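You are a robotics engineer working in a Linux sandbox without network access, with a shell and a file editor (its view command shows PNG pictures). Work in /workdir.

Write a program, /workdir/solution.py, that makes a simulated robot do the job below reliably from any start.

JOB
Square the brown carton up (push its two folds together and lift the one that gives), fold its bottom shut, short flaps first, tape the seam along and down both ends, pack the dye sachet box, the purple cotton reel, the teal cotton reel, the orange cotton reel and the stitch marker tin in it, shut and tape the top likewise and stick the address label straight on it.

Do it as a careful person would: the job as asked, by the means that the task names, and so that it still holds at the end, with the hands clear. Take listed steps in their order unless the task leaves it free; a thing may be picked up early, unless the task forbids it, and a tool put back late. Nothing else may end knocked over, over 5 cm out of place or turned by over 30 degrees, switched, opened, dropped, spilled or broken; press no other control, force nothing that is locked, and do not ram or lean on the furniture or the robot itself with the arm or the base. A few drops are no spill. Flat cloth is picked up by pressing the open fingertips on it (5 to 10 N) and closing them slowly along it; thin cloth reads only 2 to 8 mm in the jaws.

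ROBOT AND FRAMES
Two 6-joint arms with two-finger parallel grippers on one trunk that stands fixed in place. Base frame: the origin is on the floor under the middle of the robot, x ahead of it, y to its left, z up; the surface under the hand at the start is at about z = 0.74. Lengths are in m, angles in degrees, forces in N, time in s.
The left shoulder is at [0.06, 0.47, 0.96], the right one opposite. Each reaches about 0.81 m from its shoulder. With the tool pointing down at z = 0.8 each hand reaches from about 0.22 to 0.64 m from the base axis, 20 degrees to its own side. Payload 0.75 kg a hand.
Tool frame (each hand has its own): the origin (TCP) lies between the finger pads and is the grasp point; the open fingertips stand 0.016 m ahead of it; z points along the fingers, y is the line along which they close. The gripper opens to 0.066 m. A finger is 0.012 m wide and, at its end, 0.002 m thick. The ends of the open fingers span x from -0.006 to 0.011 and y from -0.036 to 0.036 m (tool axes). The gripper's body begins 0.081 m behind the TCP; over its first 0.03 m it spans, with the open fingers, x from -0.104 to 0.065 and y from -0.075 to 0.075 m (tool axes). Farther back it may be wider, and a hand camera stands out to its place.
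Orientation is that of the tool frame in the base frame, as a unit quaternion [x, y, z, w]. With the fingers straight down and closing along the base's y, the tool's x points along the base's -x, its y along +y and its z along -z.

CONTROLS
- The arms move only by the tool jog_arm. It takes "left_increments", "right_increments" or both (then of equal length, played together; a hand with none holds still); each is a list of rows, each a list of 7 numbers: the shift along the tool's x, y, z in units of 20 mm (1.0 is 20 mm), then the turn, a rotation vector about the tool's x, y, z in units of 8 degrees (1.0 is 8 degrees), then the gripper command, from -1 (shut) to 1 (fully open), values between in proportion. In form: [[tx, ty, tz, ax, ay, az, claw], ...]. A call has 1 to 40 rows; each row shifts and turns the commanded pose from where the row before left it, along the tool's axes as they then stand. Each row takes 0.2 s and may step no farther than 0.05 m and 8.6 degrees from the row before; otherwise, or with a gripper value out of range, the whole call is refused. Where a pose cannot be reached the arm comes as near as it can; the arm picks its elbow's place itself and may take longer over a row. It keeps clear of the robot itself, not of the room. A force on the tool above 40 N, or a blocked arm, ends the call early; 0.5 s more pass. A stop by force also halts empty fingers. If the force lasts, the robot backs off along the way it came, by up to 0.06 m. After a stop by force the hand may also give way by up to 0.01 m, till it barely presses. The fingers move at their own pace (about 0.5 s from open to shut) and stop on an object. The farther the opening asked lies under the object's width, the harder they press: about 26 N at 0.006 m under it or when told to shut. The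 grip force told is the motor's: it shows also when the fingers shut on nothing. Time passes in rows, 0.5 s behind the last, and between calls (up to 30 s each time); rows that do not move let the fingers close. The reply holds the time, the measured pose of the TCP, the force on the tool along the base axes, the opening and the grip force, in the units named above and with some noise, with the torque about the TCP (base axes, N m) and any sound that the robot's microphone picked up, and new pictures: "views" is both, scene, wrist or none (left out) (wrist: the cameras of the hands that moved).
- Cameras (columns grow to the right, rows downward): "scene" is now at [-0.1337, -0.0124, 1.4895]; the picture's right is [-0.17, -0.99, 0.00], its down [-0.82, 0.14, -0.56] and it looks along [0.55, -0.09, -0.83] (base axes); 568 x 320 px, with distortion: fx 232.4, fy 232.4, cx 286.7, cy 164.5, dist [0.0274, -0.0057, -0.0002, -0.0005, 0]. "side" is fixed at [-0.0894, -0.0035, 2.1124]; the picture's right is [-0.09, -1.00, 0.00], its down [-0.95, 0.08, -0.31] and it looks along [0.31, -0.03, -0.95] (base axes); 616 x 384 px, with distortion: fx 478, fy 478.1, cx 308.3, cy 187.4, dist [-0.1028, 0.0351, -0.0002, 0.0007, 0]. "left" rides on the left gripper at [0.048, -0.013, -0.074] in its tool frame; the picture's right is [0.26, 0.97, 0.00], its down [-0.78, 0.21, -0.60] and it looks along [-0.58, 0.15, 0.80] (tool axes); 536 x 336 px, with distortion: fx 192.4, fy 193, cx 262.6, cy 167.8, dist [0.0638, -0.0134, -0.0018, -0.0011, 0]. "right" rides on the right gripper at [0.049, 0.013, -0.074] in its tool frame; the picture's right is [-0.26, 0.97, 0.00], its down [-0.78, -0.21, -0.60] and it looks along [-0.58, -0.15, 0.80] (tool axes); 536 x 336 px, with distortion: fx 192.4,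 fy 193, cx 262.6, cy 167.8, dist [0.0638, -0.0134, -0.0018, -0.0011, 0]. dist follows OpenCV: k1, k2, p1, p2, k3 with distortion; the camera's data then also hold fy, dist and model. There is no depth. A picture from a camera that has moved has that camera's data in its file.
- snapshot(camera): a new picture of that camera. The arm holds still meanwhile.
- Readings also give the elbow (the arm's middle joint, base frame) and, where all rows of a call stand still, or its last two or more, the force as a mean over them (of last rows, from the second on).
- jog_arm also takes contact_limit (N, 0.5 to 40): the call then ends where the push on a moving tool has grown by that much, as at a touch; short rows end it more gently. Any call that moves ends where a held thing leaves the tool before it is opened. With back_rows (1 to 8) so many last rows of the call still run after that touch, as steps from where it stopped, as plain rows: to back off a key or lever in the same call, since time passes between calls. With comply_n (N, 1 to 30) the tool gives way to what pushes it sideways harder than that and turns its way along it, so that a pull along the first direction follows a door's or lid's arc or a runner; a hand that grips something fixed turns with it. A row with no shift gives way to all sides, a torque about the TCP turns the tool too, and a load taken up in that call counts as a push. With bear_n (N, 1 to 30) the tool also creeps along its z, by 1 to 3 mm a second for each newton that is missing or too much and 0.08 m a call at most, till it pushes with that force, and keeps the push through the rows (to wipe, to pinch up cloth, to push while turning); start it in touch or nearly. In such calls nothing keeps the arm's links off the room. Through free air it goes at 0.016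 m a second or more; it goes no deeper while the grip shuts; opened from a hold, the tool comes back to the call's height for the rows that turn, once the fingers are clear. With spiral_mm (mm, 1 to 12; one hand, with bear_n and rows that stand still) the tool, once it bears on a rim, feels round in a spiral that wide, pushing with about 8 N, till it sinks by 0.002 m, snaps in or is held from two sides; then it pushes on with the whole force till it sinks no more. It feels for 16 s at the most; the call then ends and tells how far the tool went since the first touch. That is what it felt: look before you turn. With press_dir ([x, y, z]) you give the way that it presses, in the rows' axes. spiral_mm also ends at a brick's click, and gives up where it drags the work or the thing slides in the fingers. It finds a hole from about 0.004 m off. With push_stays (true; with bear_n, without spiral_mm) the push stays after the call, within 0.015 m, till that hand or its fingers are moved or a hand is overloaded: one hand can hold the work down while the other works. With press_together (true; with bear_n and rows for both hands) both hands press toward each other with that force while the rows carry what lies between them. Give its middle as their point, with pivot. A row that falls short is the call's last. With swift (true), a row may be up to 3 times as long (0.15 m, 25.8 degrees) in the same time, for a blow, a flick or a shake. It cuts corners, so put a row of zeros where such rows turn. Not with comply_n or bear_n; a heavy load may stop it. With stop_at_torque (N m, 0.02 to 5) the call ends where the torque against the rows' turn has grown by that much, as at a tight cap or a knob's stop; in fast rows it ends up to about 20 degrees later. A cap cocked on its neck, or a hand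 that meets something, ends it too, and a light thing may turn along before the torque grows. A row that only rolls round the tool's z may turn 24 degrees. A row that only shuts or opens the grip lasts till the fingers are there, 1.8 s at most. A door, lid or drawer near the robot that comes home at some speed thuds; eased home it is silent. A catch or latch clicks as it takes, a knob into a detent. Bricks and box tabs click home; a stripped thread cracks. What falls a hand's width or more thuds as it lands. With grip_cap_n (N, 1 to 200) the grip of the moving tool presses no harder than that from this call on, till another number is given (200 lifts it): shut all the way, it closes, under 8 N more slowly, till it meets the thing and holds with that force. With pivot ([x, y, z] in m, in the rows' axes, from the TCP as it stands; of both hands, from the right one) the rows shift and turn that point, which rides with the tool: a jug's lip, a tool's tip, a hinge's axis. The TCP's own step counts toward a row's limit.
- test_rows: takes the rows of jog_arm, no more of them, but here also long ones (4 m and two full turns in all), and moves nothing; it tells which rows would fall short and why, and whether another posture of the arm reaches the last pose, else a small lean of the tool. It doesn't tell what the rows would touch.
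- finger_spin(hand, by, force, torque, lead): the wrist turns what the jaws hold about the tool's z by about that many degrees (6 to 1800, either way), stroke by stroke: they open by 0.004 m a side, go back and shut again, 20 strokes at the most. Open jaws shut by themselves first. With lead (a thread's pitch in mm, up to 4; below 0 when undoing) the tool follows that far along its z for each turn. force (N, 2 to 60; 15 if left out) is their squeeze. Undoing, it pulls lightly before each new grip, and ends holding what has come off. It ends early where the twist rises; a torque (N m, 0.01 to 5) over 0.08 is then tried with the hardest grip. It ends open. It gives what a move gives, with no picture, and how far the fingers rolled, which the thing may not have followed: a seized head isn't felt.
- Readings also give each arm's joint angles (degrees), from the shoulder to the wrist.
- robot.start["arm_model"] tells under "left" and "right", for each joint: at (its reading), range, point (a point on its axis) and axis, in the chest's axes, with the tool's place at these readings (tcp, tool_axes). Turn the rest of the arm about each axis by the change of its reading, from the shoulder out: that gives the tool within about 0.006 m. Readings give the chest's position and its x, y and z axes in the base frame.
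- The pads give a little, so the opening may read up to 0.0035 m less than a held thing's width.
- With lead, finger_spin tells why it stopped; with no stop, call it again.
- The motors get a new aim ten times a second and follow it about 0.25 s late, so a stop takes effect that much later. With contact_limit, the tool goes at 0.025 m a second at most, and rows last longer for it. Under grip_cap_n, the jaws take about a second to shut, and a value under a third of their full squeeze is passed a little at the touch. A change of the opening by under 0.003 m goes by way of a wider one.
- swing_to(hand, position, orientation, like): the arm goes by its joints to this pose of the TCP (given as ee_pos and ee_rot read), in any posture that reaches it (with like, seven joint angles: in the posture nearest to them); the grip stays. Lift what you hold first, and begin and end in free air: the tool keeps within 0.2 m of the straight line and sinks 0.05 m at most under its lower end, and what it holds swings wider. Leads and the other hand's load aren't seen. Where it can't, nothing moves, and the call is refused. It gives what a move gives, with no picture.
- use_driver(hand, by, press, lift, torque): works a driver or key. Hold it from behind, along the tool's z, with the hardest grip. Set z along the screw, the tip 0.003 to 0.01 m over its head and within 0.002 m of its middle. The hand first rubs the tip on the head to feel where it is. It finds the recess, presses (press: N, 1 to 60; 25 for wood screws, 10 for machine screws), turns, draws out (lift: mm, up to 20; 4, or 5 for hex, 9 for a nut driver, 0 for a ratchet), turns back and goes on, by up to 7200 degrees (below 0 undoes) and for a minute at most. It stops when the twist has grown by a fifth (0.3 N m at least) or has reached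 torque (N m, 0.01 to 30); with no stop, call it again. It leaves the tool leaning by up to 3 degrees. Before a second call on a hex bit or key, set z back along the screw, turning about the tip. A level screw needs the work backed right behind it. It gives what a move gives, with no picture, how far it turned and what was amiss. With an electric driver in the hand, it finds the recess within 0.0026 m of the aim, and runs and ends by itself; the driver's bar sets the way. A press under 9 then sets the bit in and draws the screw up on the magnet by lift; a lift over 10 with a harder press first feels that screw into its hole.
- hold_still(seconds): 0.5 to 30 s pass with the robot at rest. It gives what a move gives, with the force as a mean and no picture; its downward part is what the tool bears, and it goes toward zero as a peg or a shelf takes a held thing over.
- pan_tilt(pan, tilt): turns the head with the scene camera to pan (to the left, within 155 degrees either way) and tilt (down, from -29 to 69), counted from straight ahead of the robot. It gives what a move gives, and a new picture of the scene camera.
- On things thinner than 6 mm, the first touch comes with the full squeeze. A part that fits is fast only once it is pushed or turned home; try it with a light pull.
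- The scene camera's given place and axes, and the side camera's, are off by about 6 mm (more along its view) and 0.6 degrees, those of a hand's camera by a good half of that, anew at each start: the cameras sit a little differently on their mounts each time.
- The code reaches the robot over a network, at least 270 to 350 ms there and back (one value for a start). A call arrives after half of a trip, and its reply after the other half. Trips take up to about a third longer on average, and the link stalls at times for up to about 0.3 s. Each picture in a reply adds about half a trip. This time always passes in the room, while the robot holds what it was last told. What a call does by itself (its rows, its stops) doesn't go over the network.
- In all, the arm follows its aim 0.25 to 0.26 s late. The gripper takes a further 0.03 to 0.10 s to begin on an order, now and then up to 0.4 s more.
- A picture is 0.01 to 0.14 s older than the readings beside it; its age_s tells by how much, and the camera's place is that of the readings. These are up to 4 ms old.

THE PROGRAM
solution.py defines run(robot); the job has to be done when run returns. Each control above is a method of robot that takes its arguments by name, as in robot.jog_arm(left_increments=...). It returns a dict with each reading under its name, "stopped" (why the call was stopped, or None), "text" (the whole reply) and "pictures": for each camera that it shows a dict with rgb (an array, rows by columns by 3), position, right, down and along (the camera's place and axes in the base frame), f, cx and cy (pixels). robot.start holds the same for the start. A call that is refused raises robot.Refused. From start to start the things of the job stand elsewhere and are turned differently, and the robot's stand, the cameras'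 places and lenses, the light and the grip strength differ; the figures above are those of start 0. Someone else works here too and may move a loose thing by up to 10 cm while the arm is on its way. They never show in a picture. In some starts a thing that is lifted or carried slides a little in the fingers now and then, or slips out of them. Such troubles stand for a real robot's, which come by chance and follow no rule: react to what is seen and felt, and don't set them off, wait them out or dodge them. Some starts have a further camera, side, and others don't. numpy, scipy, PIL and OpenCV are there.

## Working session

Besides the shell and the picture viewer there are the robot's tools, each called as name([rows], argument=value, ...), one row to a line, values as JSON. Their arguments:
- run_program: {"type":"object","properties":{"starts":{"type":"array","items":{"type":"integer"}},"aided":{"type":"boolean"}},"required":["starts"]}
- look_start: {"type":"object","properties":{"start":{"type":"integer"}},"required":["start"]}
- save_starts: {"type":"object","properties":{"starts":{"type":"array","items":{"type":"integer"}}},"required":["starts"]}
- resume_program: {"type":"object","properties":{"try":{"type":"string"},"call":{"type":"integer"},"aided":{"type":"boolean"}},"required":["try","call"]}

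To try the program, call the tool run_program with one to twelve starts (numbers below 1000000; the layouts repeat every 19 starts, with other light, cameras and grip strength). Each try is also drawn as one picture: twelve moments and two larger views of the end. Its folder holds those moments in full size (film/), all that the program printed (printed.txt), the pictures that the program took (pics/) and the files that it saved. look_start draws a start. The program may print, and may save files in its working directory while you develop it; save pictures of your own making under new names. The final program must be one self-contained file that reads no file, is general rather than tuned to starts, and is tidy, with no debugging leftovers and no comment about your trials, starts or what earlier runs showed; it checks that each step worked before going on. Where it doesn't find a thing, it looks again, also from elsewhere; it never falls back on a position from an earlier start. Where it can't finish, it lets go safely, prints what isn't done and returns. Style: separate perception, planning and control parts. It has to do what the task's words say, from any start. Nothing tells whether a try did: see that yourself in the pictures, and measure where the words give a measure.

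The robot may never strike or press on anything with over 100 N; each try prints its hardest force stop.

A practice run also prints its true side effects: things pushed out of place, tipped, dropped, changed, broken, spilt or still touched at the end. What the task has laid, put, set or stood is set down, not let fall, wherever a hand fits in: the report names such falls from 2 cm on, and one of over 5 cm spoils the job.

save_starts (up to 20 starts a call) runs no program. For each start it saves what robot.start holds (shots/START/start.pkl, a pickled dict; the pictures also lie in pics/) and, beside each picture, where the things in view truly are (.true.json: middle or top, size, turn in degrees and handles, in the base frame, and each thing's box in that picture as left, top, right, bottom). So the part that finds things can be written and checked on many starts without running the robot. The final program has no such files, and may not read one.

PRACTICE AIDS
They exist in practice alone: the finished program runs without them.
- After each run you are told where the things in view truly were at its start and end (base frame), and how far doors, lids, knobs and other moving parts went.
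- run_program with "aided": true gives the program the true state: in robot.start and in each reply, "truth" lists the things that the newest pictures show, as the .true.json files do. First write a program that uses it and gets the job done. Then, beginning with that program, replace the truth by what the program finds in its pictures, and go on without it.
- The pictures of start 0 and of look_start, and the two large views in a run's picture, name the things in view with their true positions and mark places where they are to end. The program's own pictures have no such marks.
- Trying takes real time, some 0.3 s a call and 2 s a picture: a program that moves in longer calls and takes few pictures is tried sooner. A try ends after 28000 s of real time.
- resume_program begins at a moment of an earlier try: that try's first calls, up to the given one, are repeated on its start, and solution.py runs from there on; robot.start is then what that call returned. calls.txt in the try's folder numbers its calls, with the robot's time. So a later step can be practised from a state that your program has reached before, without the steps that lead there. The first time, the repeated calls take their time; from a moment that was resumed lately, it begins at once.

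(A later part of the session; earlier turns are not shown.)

```bash
cd /workdir && wc -l dev/src/*.py
```

```text
   383 dev/src/1_geometry.py
   577 dev/src/2_perception.py
   976 dev/src/3_planning.py
   239 dev/src/4_control.py
   679 dev/src/5_job.py
  2854 total
```

```bash
cd /workdir && grep -n "def seek" -A48 dev/src/5_job.py | head -150
```

```text
159:    def seek_missing(self):
160-        for name in THINGS:
161-            if name not in [*self.places, *self.used] and not (self.seek(name) or self.take_out(name)) and name != "tape gun":
162-                raise Failure(f"the {name} is nowhere to be seen")
163-
164:    def seek(self, name):
165-        """Looks for a thing all over the table, and returns whether it was found."""
166-        fallen = name == "tape gun" and self.gun_home is not None
167-        for side in sorted(SIDES, key=lambda side: (side == "right") != (name in ("tape gun", "leaflet"))):
168-            for x, y in ((0.42, 0.25), (0.3, 0.1), (0.5, 0.08), (0.3, 0.38), (0.52, 0.38)):
169-                target = np.array([x, y * OUTWARD[side] - 0.1 * (side == "right"), TABLE])
170-                eyes = [target + (-back, 0, up) for up in (0.26, 0.32) for back in (0.04, 0.1)]
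171-                with suppress(Failure):
172-                    self.travel(**{side: lookout(side, target, eyes, self.obstacles(), self.arms.goal(side).pose)})
173-                if self.notice(name, [self.look(side)], target, 0.2, fallen=fallen):
174-                    return True
175-            self.travel(**{side: HOME[side]})
176-        return False
177-
178-    def sight(self, name, shot):
179-        """Finds a thing in a close view, and returns the small motion from its expected place to the true one."""
180-        expected = self.places.pop(name)
181-        notice = partial(self.notice, name, [shot], origin(expected))
182-        if notice(0.12) or notice(0.01, least=0.2):
183-            if name in ITEMS and apart(self.places[name], expected)[1] > 90:
184-                self.places[name] = self.places[name] @ turn(Z, 180)
185-            distance, angle = apart(self.places[name], expected)
186-            if distance < 0.012 and angle < 10:
187-                return self.places[name] @ inverse(expected)
188-        raise Failure(f"the {name} is not where it was")
189-
190-    def expect(self, carton, *others):
191-        """Before the carton is handled: checks that it is still there, and notes what it should and may become."""
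192-        inside, _ = card_shares([self.look("scene")], self.carton)
193-        say("      before in", round(inside, 3), round(_, 2))  #DEV
194-        if inside < 0.94:
195-            raise Failure("the carton is not where it was")
196-        self.carton, self.doubts = carton, [*others, self.carton]
197-
198-    def observe_carton(self):
199-        """Looks at the carton with all three cameras and updates its model."""
200-        middle = origin(self.carton.pose)
201-        for back in (0.06, -0.02):
202-            eyes = {side: [(middle[0] - back, middle[1] + out * OUTWARD[side], middle[2] + up)
203-                           for out, up in ((0.2, 0.22), (0.26, 0.24), (0.34, 0.26))] for side in SIDES}
204-            shots = self.look_at({side: middle for side in SIDES}, eyes)
205-            carton = locate_carton(shots, [self.carton, *self.doubts])
206-            if carton is not None:
207-                say("   carton", origin(carton.pose), round(heading(carton.pose), 1), round(carton.skew, 1), np.round(carton.upper))  #DEV
208-                self.carton, self.doubts = carton, []
209-                self.review(shots)
210-                return
211-        raise Failure("the carton is not to be seen as it should be")
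212-
```

```bash
cd /workdir && sed -n 1,158p dev/src/5_job.py
```

```text
# ======================================================================================
# The job
# ======================================================================================

HEAD = (-10.0, 52.0)
UNSEEN = [block(shift(0.4, 0, TABLE), (1.0, 2.0, 0.14))]
LOW_THINGS = block(shift(0.4, 0, TABLE), (1.0, 2.0, 0.05))
THINGS = ("leaflet", "address label", "tape gun", *sorted(ITEMS, key=lambda name: "reel" not in name))
WIDTHS = {**{name: size[1:] for name, size in ITEMS.items()}, "dye sachet box": (0.03, 0.04, 0.046), "tape gun": (0.023,)}


@dataclass(frozen=True)
class Hold:
    """What a hand holds, a place for it on the table, and the hand's way down to that place."""
    name: str
    place: np.ndarray
    way: list


class Job:
    """The steps of the job, and what is known of the table."""

    def __init__(self, robot):
        self.arms = Arms(robot)
        self.calibration = Calibration()
        self.table = self.stations = None
        self.carton, self.doubts = None, []
        self.places, self.holds, self.used, self.taken_from = {}, {}, [], {}
        self.gun_grip, self.gun_home, self.gun_returns = HANGING_GRIP, None, 8
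        self.label_askew = 0.0

    def steps(self):
        """What each step does, and the step."""
        return [("look round", self.survey), ("square the carton and stand it on its top", self.erect),
                ("fold the bottom's short flaps", lambda: self.fold_short_flaps(self.stations.bottom)),
                ("fold the bottom's long flaps", self.fold_long_flaps), ("tape the bottom", self.tape),
                ("turn the carton upright", self.turn_upright), ("open the top wide", self.spread_long_flaps),
                *((f"pack the {name}", partial(self.pack, name)) for name in ITEMS),
                ("fold the top's short flaps", lambda: self.fold_short_flaps(self.stations.top)),
                ("fold the top's long flaps", self.fold_long_flaps), ("tape the top", self.tape),
                ("take the label", self.take_label), ("stick the label on", self.lay_label),
                ("smooth the label", self.smooth_label), ("take the hands clear", self.let_go)]

    def persist(self, step, tries=6):
        """Makes room and does a step; where that fails, frees the hands, looks at things afresh and tries again."""
        for attempt in range(tries):
            try:
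                if attempt:
                    self.let_go()
                    self.take_stock()
                self.return_gun()
                self.make_room()
                return step()
            except Failure as failure:
                if attempt == tries - 1:
                    raise
                print(f"Trying again: {failure}.")
                say("   @", *(f"{x.name}:{x.lineno}" for x in traceback.extract_tb(failure.__traceback__)[1:4]))  #DEV

    # ---- Getting about

    def obstacles(self, *without):
        if self.stations is None:
            return UNSEEN + [BASE_PLATE]
        return bulks(self.places, *without) + [BASE_PLATE, *PEDESTALS, self.carton.bulk()]

    def travel(self, **poses):
        self.arms.travel(self.obstacles() + [LOW_THINGS], **poses)

    def approach(self, paths):
        """Takes the hands to the beginning of their paths and along them."""
        self.travel(**{side: path[0].pose for side, path in paths.items()})
        self.arms.grip(rows=2, **{side: path[0].opening for side, path in paths.items()})
        self.arms.move(STEADY, **paths)
        self.arms.settle(*paths)

    def let_go(self):
        """Puts back what the hands hold, and takes them out of the way."""
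        arms = self.arms
        for side in [side for side in self.holds if not self.grips(side, self.holds[side].name)]:
            print(f"The {self.holds.pop(side).name} has slipped from the fingers.")
            arms.hands[side].load = None
        low = [side for side in SIDES if clearance(apply(arms.goal(side).pose, hand_points()), self.obstacles()) < 0.03]
        for side in low:
            if arms.hands[side].load is None:
                arms.grip(**{side: max(0.05, arms.goal(side).opening)})
        for side in low:
            for back in (0.015, 0.0):
                with suppress(Failure):
                    arms.move(STEADY, **{side: shift(z=0.08) @ arms.goal(side).pose @ shift(z=-back)})
                    break
        for side in list(self.holds):
            self.put_back(side)
        for side in SIDES:
            self.travel(**{side: HOME[side]})

    # ---- Looking

    def look(self, camera):
        return self.calibration.correct(Shot(camera, *self.arms.snapshot(camera)))

    def survey(self):
        """Calibrates arms and cameras on the flat carton, finds the things and chooses where to work."""
        arms = self.arms
        for side in SIDES:
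            arms.swing(side, HOME[side])
        arms.grip(rows=1, left=FULL_OPENING, right=FULL_OPENING)
        arms.turn_head(*HEAD)
        shots = [self.look("scene")]
        self.calibration.balance(shots)
        flat = search_carton([self.calibration.correct(shots[0])], lying_carton(placed(0.35, -0.1, TABLE, -90)), 0.25, range(-40, 41, 4))
        middle, views = origin(flat.pose), {}
        for side in SIDES:
            beside = np.array([0.38, middle[1] + 0.37 * OUTWARD[side], TABLE])
            poses = calibration_poses(side, middle + 0.04 * OUTWARD[side] * Y)
            for pose in poses + [lookout(side, beside, [beside + (-0.1, 0, 0.32)], UNSEEN)]:
                arms.travel(UNSEEN, **{side: pose})
                shots.append(self.look(side))
            views[side] = [shots[0], shots[-1]]
            arms.travel(UNSEEN, **{side: HOME[side]})
        self.calibration.balance(shots)
        self.carton, misfits = self.calibration.solve(shots, flat)
        if not confirmed(shots, self.carton, misfits):
            raise Failure("the flat carton is not to be seen")
        for side in SIDES:
            arms.hands[side].offsets = self.calibration.offsets[side]
        self.table = table_top(shots[0])
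        y = origin(self.carton.bed())[1]
        for name in THINGS:
            centre, radius = {"leaflet": ((0.55, y - 0.07), 0.15), "tape gun": ((0.42, y - 0.42), 0.2)}.get(name, ((0.38, y + 0.32), 0.3))
            self.notice(name, views["right" if name == "tape gun" else "left"], centre, radius)
        self.seek_missing()
        self.stations = choose_stations(self.carton.bed(), self.places, self.table)
        say("   stations", *((origin(p)[:2], round(heading(p))) for p in (self.carton.bed(), *vars(self.stations).values())))  #DEV

    def take_stock(self):
        """Finds the carton and the things anew."""
        if self.stations is not None:
            self.observe_carton()
            self.seek_missing()

    def notice(self, name, shots, centre, radius, **options):
        """Notes the place of a thing if the pictures show it."""
        place = find(shots, name, centre, radius, bulks(self.places, name) + [BASE_PLATE, self.carton.bulk()], **options)
        say("   ", name, None if place is None else (origin(place)[:2].round(3).tolist(), round(heading(place))), *find.scores)  #DEV
        if place is not None:
            self.places[name] = place
        return place is not None

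    def review(self, shots):
        """Notes the new places of the things that the pictures show to have been moved."""
        for name in [name for name in THINGS[1:] if name in self.places]:
            centre = origin(self.places[name])
            if find(shots, name, centre, 0.012, self.obstacles(name)) is None:
                self.notice(name, shots, centre, 0.13, least=0.62)
```

```bash
cd /workdir && sed -n 212,679p dev/src/5_job.py
```

```text
    def look_at(self, targets, eyes):
        """Pictures from the head, and from each free hand of its target from one of its eyes."""
        eyes = {side: eyes[side] for side in SIDES if self.arms.hands[side].load is None}
        self.arms.grip(rows=1, **{side: FULL_OPENING for side in eyes})
        self.travel(**{side: lookout(side, targets[side], eyes[side], self.obstacles(), self.arms.goal(side).pose) for side in eyes})
        return [self.look(camera) for camera in (*eyes, "scene")]

    # ---- Loose things

    def grips(self, side, name):
        """Whether the fingers are as far apart as a thing is wide: standing, lying or held aslant."""
        return any(abs(self.arms.opening(side) - width + 0.0017) < 0.005 for width in WIDTHS[name])

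    def take(self, side, name, load, lift):
        """Closes a hand that is at its grasp, and lifts the thing through the given poses."""
        arms, grasp = self.arms, self.arms.goal(side).pose
        arms.grip(**{side: 0.0})
        place = self.places.pop(name)
        if not self.grips(side, name):
            raise Failure(f"the fingers did not close on the {name}")
        self.holds[side] = Hold(name, place, lift[::-1] + [grasp])
        arms.hands[side].load = load
        arms.move(CAREFUL, **{side: lift})

    def set_down(self, side, way, opening):
        """Lowers what a hand holds along a way, and opens the hand; a little higher if the thing already bears there."""
        arms = self.arms
        self.travel(**{side: way[0]})
        try:
            arms.move(CAREFUL, **{side: way[1:-1] + [shift(z=0.012) @ way[-1]]})
            arms.hands[side].load = None
            if origin(arms.pose(side))[2] < origin(way[-1])[2] + 0.024:
                arms.move(GENTLE, **{side: way[-1]})
        except Failure:
            if apart(arms.pose(side), way[-1])[0] > 0.05:
                raise
            arms.hands[side].load = None
        if not self.grips(side, self.holds[side].name):
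            raise Failure(f"the {self.holds[side].name} is no longer in the hand")
        arms.grip(**{side: opening})
        del self.holds[side]

    def put_back(self, side):
        hold = self.holds[side]
        self.set_down(side, hold.way, wide_enough(hold.name) if hold.name in ITEMS else FULL_OPENING)
        self.places[hold.name] = hold.place
        self.arms.move(STEADY, **{side: way_off(hold.name, hold.place, hold.way[-1])})
        self.notice(hold.name, [self.look(side)], origin(hold.place), 0.03)

    def pick(self, side, name, tilt, lean=0):
        arms = self.arms
        grasp, ease = item_grasp(side, name, self.places[name], tilt, self.obstacles(name), lean=lean)
        say("   pick", name, tilt, lean, round(ease, 1), side)  #DEV
        if ease < 0:
            del self.places[name]
            raise Unreachable(f"the {side} hand cannot get at the {name}")
        self.travel(**{side: hover(grasp)})
        arms.grip(rows=1, **{side: FULL_OPENING})
        shot = self.look(side)
        grasp = self.sight(name, shot) @ grasp
        lying = toppled(shot, name, self.places[name])
        if lying is not None:
            grasp, ease = item_grasp(side, name, lying, tilt, self.obstacles(name), lying=True)
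            say("   lying", round(heading(lying)), round(ease, 1))  #DEV
            self.travel(**{side: hover(grasp)})
        arms.move(STEADY, **{side: grasp @ shift(z=-0.045)})
        arms.settle(side)
        self.sight(name, self.look(side))
        arms.grip(rows=1, **{side: wide_enough(name)})
        arms.move(GENTLE, **{side: grasp})
        self.taken_from[name] = self.places[name]
        self.take(side, name, ITEM_LOAD, item_lift(side, grasp, self.obstacles(name)))

    def take_out(self, name):
        """If a thing has fallen into the open carton, puts it back where it was taken from; returns whether it was there.

        Where the hand cannot get at it, it stays in the carton.
        """
        arms, carton, shots = self.arms, self.carton, []
        if name not in self.taken_from or carton.lower != SHUT:
            return False
        self.travel(right=HOME["right"])
        for along in (-0.04, 0.04):
            eyes = apply(carton.pose, grid((along,), (0, 0.03, -0.03), (0.24, 0.27)))
            self.travel(left=lookout("left", origin(carton.pose), eyes, self.obstacles(), arms.goal("left").pose))
            shots.append(self.look("left"))
        packed = bulks({other: slot(carton, other) for other in self.used})
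        place = find_inside(shots, name, carton, packed)
        say("   inside", name, place is not None and (apply(inverse(carton.pose), origin(place)).round(3), round(find.score, 2)))  #DEV
        if place is None:
            return False
        ways = taking_out(name, place, toppled(shots[0], name, place), packed + carton.sides(), self.taken_from[name], self.obstacles())
        if ways is None:
            print(f"The {name} has fallen into the carton, and cannot be set down afresh.")
            self.used.append(name)
            return True
        down, aside = ways
        self.approach({"left": [Goal(pose, opening=ITEMS[name][1] + 0.012) for pose in down[:-1]]})
        arms.move(GENTLE, left=down[-1])
        self.places[name] = self.taken_from[name]
        self.take("left", name, ITEM_LOAD, [shift(z=0.01) @ down[-1]])
        self.holds["left"] = replace(self.holds["left"], way=aside)
        arms.move(CAREFUL, left=down[-2::-1])
        self.put_back("left")
        return True

    def make_room(self):
        """Moves the things that are in the way of the work, or that could not be taken for packing."""
        for _ in range(3 * len(ITEMS) if self.stations else 0):
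            upright = self.carton.lower == SHUT
            open_carton = self.carton if upright else standing_carton(self.stations.pack, SHUT).with_flaps(long=SPREAD)
            busy = self.stations.busy(self.carton.bed() if self.carton.lying else None)
            clearing = Clearing(busy, self.table, self.carton.bulk(), open_carton.bulk())
            transfer = clearing.next_transfer(self.places)
            if transfer is None:
                if not upright and any(clearing.gap(name, self.places[name]) < -0.008 for name in ITEMS if name in self.places):
                    raise Failure("there is no room on the table for a thing that is in the way")
                return
            name, side = transfer.name, transfer.side
            self.travel(**{other: HOME[other] for other in SIDES if other != side})
            self.pick(side, name, transfer.tilt, transfer.lean)
            pose, _ = item_grasp(side, name, transfer.spot, transfer.tilt, self.obstacles())
            self.holds[side] = Hold(name, transfer.spot, item_lift(side, pose, self.obstacles())[::-1] + [pose])
            self.put_back(side)

    def pack(self, name):
        arms = self.arms
        if name not in self.used:
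            self.travel(right=HOME["right"])
            self.pick("left", name, SLOTS[name][4])
            way = packing_way(self.carton, name)
            self.set_down("left", way, ITEMS[name][1] + 0.008)
            self.used.append(name)
            arms.move(STEADY, left=way[1])
            arms.move(STEADY, left=Goal(way[0], opening=FULL_OPENING))
            self.look("left")  #DEV
            say("   ", [(t["name"][:6], np.round(apply(inverse(self.carton.pose), np.array(t["centre"])) * 1000 + (0, 0, 52)).astype(int).tolist(), t.get("tilt")) for t in self.arms.robot.last.get("truth", []) if t["name"] in self.used[-1:]])  #DEV
        if len(self.used) == len(ITEMS):
            self.observe_carton()

    # ---- Erecting and folding

    def drag(self, top, motion, opening):
        """Slides the carton over the table, pressing on a frame on its top."""
        above = self.carton.corners()[:, 2].max() + 0.07 - top[2, 3]
        approach, touch, drag, leave = sliding_goals(top, motion @ top, above, opening)
        self.travel(left=HOME["left"])
        self.approach({"right": approach})
        self.expect(replace(self.carton, pose=motion @ self.carton.pose))
        self.arms.touch(right=touch)
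        self.arms.move(GENTLE, right=drag)
        self.arms.move(STEADY, right=leave)
        self.observe_carton()

    def draw_in(self):
        self.observe_carton()
        for _ in range(5):
            bed, middle = self.carton.bed(), shift(HALF_WIDTH, 0, FLAT_HEIGHT)
            distance, angle = apart(bed, self.stations.bed)
            if self.carton.skew > 10 or distance < 0.01 and angle < 4 and squaring_sweep().room(bed, [BASE_PLATE]) > 0.01:
                return
            self.drag(*flat_pull(bed @ middle, self.stations.bed @ middle), 0.0)
        raise Failure("the flat carton does not follow the fingers")

    def square(self):
        self.draw_in()
        arms, bed = self.arms, self.carton.bed()
        if self.carton.skew < 74:
            approach, touch, squeeze, bend = (fold_goals(bed, part) for part in unfolding(self.carton.skew if self.carton.skew > 6 else FLAT_SKEW))
            self.approach(approach)
            self.expect(*(lying_carton(bed, skew) for skew in (82, 62, 42, 22)))
            arms.touch(**touch)
            arms.move(GENTLE, **squeeze)
            arms.move(GENTLE, **bend)
            arms.move(CAREFUL, **fold_goals(bed, FOLD_LEAVE))
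            self.observe_carton()
        if not 74 <= self.carton.skew <= 106:
            raise Failure("the carton did not stay square")

    def turn_over(self, stages, turned):
        approach, squeeze = map(wall_goals, stages[:2])
        self.approach(approach)
        self.expect(turned)
        self.arms.move(GENTLE, **squeeze)
        slack = max(self.arms.slack(), 0)
        if slack > 0.0065:
            raise Failure("the carton's walls gave way")
        carry, lower, release = (wall_goals(part, slack) for part in stages[2:])
        self.arms.move(STEADY, **carry)
        say("      slack", round(slack * 1000, 1), round(self.arms.slack() * 1000, 1))  #DEV
        if self.arms.slack() > 0.005:
            raise Failure("the carton has slipped from the fingers")
        self.arms.move(STEADY, **lower)
        self.arms.move(GENTLE, **release)
        self.observe_carton()

    def erect(self):
        if self.carton.lying:
            self.square()
            standing = replace(standing_carton(self.stations.pack), skew=self.carton.skew)
            self.turn_over(standing_up(self.carton, standing), standing)
        if self.carton.lying:
            raise Failure("the carton is still lying")

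    def turn_upright(self):
        if self.carton.lower != SHUT:
            upright = replace(standing_carton(self.stations.pack, SHUT), skew=180 - self.carton.skew)
            self.turn_over(turning_upright(self.carton, upright), upright)
        if self.carton.lower != SHUT:
            raise Failure("the carton is still upside down")

    def fold_short_flaps(self, place):
        """Folds the short flaps in, and carries the carton by them to where it is taped."""
        arms, rim = self.arms, self.carton.rim
        approach, sweep, pinch = map(short_flap_goals, short_flap_fold(rim))
        folded = self.carton.with_flaps(short=98)
        self.approach(approach)
        self.expect(folded)
        arms.move(CAREFUL, **sweep)
        arms.move(GENTLE, **pinch)
        if not all(CARD < arms.opening(side) < 4 * CARD for side in SIDES):
            raise Failure("the fingers did not pinch the short flaps to their walls")
        self.carton, self.doubts = replace(folded, pose=place).resting(), [folded]
        carry, release = map(short_flap_goals, short_flap_carry(rim, self.carton.rim))
        arms.move(CAREFUL, **carry)
        arms.move(STEADY, **release)
        self.observe_carton()

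    def bend_long_flaps(self, goals, stages, rest):
        """Takes each hand through its stages, and returns the angles at which the flaps have come to rest."""
        approach, bend, back = ({side: goals(self.carton.rim, stages[side][part])[side] for side in SIDES} for part in range(3))
        self.approach(approach)
        self.expect(self.carton.with_flaps(long=rest), self.carton.with_flaps(long=rest / 2))
        self.arms.move(GENTLE, **bend)
        self.arms.move(STEADY, **back)
        self.observe_carton()
        return self.carton.upper[::2]

    def fold_long_flaps(self):
        angles = dict(zip(("right", "left"), self.carton.upper[::2]))
        stages = {side: long_flap_fold(max(angles[side] - 12, min(angles.values()))) for side in SIDES}
        if min(self.bend_long_flaps(long_flap_goals, stages, 46)) < FOLDED:
            raise Failure("the long flaps did not stay folded")

    def spread_long_flaps(self):
        if max(self.bend_long_flaps(spreading_goals, dict.fromkeys(SIDES, long_flap_spread()), SPREAD)) > -25:
            raise Failure("the long flaps did not stay open")

    # ---- Taping

    def way_with_gun(self):
        """The grasp of the gun where it lies, and the poses that lift it."""
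        if "tape gun" not in self.places:
            raise Failure("the tape gun is nowhere to be seen")
        lift = partial(gun_lift, self.places["tape gun"], self.obstacles("tape gun"))
        way = lift() or lift(ease=0.3)
        if way is None:
            raise Unreachable("the right hand cannot grasp the tape gun")
        return way

    def take_gun(self):
        arms, grasp = self.arms, self.way_with_gun()[0]
        self.travel(right=gun_view(self.places["tape gun"], grasp))
        self.sight("tape gun", self.look("right"))
        grasp, *lift = self.way_with_gun()
        arms.move(STEADY, right=[shift(z=0.07) @ grasp, shift(z=0.05) @ grasp])
        if self.gun_home is None:
            self.gun_home = self.places["tape gun"]
        self.sight("tape gun", self.look("right"))
        arms.move(STEADY, right=shift(z=0.015) @ grasp)
        arms.settle("right")
        arms.touch(right=on_fingertips(grasp))
        arms.move(GENTLE, right=grasp)
        self.gun_grip = HANGING_GRIP
        self.take("right", "tape gun", gun_load(self.gun_grip), lift)
        way = gun_lift(self.gun_home, self.obstacles())
        if way is not None:
            self.holds["right"] = Hold("tape gun", self.gun_home, way[::-1])

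    def inspect_gun(self):
        """Looks at the fallen gun from above, and returns its place."""
        middle, shots = np.append(origin(self.places["tape gun"])[:2], TABLE), []
        self.travel(left=HOME["left"])
        for aside in (0.04, -0.04):
            eyes = middle + grid((-0.05, -0.1, 0.03), (aside,), (0.26, 0.31))
            self.travel(right=lookout("right", middle, eyes, self.obstacles(), self.arms.goal("right").pose))
            shots.append(self.look("right"))
        del self.places["tape gun"]
        if not self.notice("tape gun", shots, middle, 0.16, fallen=True):
            raise Failure("the tape gun is not where it was")
        return self.places["tape gun"]

    def lay_gun_anew(self):
        """Raises the fallen gun by its handle till it hangs, and lays it down right side up where it can be taken."""
        arms = self.arms
        rise, place, fall = laying_anew(self.places["tape gun"], self.gun_home, self.table, self.obstacles("tape gun"))
        self.approach({"right": [Goal(shift(z=up) @ rise[0], opening=FULL_OPENING) for up in (0.1, 0.025)]})
        arms.touch(right=on_fingertips(rise[0]))
        arms.move(GENTLE, right=rise[0])
        arms.grip(right=0.0)
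        del self.places["tape gun"]
        if not self.grips("right", "tape gun"):
            raise Failure("the fingers did not close on the tape gun")
        arms.move(GENTLE, right=rise)
        arms.hands["right"].load = hanging_load(rise[-1])
        self.holds["right"] = Hold("tape gun", place, fall)
        self.put_back("right")

    def return_gun(self):
        """Brings a gun that has fallen back to where it lay, the same side up."""
        def handy(place):
            return place[2, 2] > 0.5 and gun_lift(place, self.obstacles("tape gun")) is not None

        while self.gun_returns and self.gun_home is not None and "tape gun" in self.places:
            distance, angle = apart(self.places["tape gun"], self.gun_home)
            if distance < 0.035 and angle < 20 and handy(self.places["tape gun"]):
                return
            self.gun_returns -= 1
            place = self.inspect_gun()
            if handy(place):
                self.take_gun()
                self.put_back("right")
            elif abs(place[2, 2]) > 0.5:
                self.lay_gun_anew()
            else:
                way = tipping_over(place, self.obstacles("tape gun"))
                self.approach({"right": way[:2]})
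                self.arms.move(GENTLE, right=way[2:])

    def roll(self, rim, stages, pace=GENTLE):
        """Draws the gun through the stages, and returns where its roller has got to in the rim's frame."""
        self.arms.sounds.clear()  #DEV
        self.arms.move(pace, right=roller_goals(rim, self.gun_grip, stages))
        gun_state(self)  #DEV
        return apply(inverse(rim) @ self.arms.pose("right") @ inverse(self.gun_grip), GUN_ROLLER)

    def tape(self):
        if min(self.carton.upper[::2]) < FOLDED:
            self.fold_long_flaps()
        if self.carton.upper != SHUT or not self.is_taped():
            self.lay_tape()
            if self.carton.upper != SHUT or not self.is_taped():
                raise Failure("the tape does not run along the seam and down both ends")

    def lay_tape(self):
        arms, rim = self.arms, self.carton.rim
        self.take_gun()
        self.travel(right=roller_goal(rim, self.gun_grip, *TAPE_BESIDE).pose)
        hold = seam_hold(rim)
        self.travel(left=hold[0].pose)
        self.expect(replace(self.carton, upper=SHUT))
        arms.move(STEADY, left=hold[1])
        arms.move(GENTLE, left=hold[2])
        self.roll(rim, TAPE_READY, STEADY)
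        grip = locate_gun([self.look("left"), self.look("scene")], arms.pose("right"), self.gun_grip)
        if grip is not None:
            self.gun_grip = grip
        for stages in (TAPE_FAR_PRESS, TAPE_FAR_WALL):
            if self.roll(rim, stages)[0] < HALF_LENGTH - 0.018:
                self.roll(rim, TAPE_READY[-1:])
                raise Failure("the carton gave way under the tape gun")
        roller = self.roll(rim, TAPE_FAR_HALF)
        if abs(roller[0]) > 0.03:
            raise Failure("the tape gun has caught on the carton")
        arms.move(STEADY, left=seam_hold(rim, -0.095)[1])
        self.travel(left=side_hold(rim)[0].pose)
        arms.move(STEADY, left=side_hold(rim))
        self.roll(rim, TAPE_NEAR_HALF)
        self.roll(near_wall_rim(rim, roller), TAPE_NEAR_WALL)
        self.roll(rim, TAPE_CUT)
        self.roll(rim, TAPE_LEAVE, STEADY)
        self.travel(right=roller_goal(rim, self.gun_grip, *TAPE_BESIDE).pose)
        arms.move(STEADY, left=side_hold(rim)[::-1])
        self.put_back("right")
        self.observe_carton()

    def is_taped(self):
        rim = self.carton.rim
        ends = {side: apply(rim, (-OUTWARD[side] * HALF_LENGTH, 0, -0.02)) for side in SIDES}
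        eyes = {side: apply(rim, grid((0.23, 0.2, 0.17), (-0.09, -0.13), (0.09, 0.14)) * (-OUTWARD[side], -OUTWARD[side], 1)) for side in SIDES}
        shares = taped_shares(self.look_at(ends, eyes), rim)
        say("   tape", shares.round(2))  #DEV
        return shares.min() > 0.85

    # ---- The label

    def make_way_for_label(self):
        """Slides the carton to where the label can be taken and laid on it; returns how far askew the fingers take it."""
        for _ in range(3):
            place = self.carton.place()
            askew, spot = choose_labelling(place, self.places, self.table)
            say("   askew", askew, origin(spot)[:2].round(2), spot is place)  #DEV
            if spot is place:
                break
            self.drag(self.carton.rim, spot @ inverse(place), FULL_OPENING)
        return askew

    def take_label(self):
        arms = self.arms
        if "address label" in self.places:
            self.label_askew = self.make_way_for_label()
            middle = origin(self.places["address label"]) + (LABEL_HEIGHT - TABLE) * Z
            eyes = [middle + (-0.08, 0.02, up) for up in (0.17, 0.22)]
            self.travel(right=HOME["right"])
            self.travel(left=lookout("left", middle, eyes, self.obstacles(), arms.goal("left").pose))
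            self.sight("address label", self.look("left"))
            frame = shift(z=LABEL_HEIGHT - TABLE) @ self.places["address label"]
            self.approach({"left": label_goals(frame, self.label_askew, LABEL_APPROACH)})
            arms.move(GENTLE, left=label_goals(frame, self.label_askew, LABEL_PINCH + LABEL_PEEL))
            arms.hands["left"].load = LABEL_LOAD
            self.places["label feeder"] = self.places.pop("address label")
            self.used.append("address label")

    def lay_label(self):
        """The left hand lays the label down, and slides its glued finger out while the right one holds the label."""
        arms, frame = self.arms, self.carton.rim @ LABEL_ON_RIM
        self.take_label()
        if arms.hands["left"].load is None:
            return
        self.approach({"right": smoothing_goals("right", frame, SMOOTH_READY)})
        self.approach({"left": label_goals(frame, self.label_askew, LABEL_ARRIVE)})
        error = locate_label([self.look("right"), self.look("scene")], held_label(frame, LABEL_ARRIVE[-1]), 5)
        if error is None:
            arms.hands["left"].load = None
            self.used.remove("address label")
            del self.places["label feeder"]
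            raise Failure("the label is not in the fingers")
        aim = frame @ inverse(error) if abs(heading(error)) > 3.5 or length(origin(error)) > 0.008 else frame
        arms.move(GENTLE, left=label_goals(aim, self.label_askew, LABEL_LAY))
        self.hold_label("right")
        arms.hands["left"].load = None
        arms.move(GENTLE, left=label_goals(aim, self.label_askew, LABEL_LEAVE))

    def hold_label(self, side):
        goals = partial(smoothing_goals, side, self.carton.rim @ LABEL_ON_RIM)
        self.arms.move(CAREFUL, **{side: goals(SMOOTH_DOWN)})
        self.arms.touch(**{side: goals(SMOOTH_TOUCH)})
        self.arms.move(GENTLE, **{side: goals(SMOOTH_HOLD)})

    def smooth_label(self):
        """Each hand rubs its half of the label outwards while the other one holds the carton."""
        arms, frame = self.arms, self.carton.rim @ LABEL_ON_RIM
        for side in ("right", "left"):
            if not arms.goal(side).push.any():
                self.approach({side: smoothing_goals(side, frame, SMOOTH_DOWN[:1])})
                self.hold_label(side)
        for side in SIDES:
            arms.move(GENTLE, **{side: smoothing_goals(side, frame, SMOOTH_RUB + SMOOTH_HOLD * (side == "left"))})
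        arms.move(STEADY, **{side: smoothing_goals(side, frame, SMOOTH_DOWN[::-1]) for side in SIDES})
        self.observe_carton()
        error = locate_label([self.look(camera) for camera in (*SIDES, "scene")], self.carton.rim @ LABEL_ON_RIM, 0.5)
        if error is None or abs(heading(error)) > 6:
            print("The label does not lie straight on the carton.")


def run(robot):
    job = Job(robot)
    steps = job.steps()
    for index, (_, step) in enumerate(steps):
        try:
            job.persist(step)
        except Failure as failure:
            print(f"Stopped: {failure}. Not done: {', '.join(what for what, _ in steps[index:])}.")
            with suppress(Failure):
                job.let_go()
            return
    print("The carton is packed, taped and labelled.")
```

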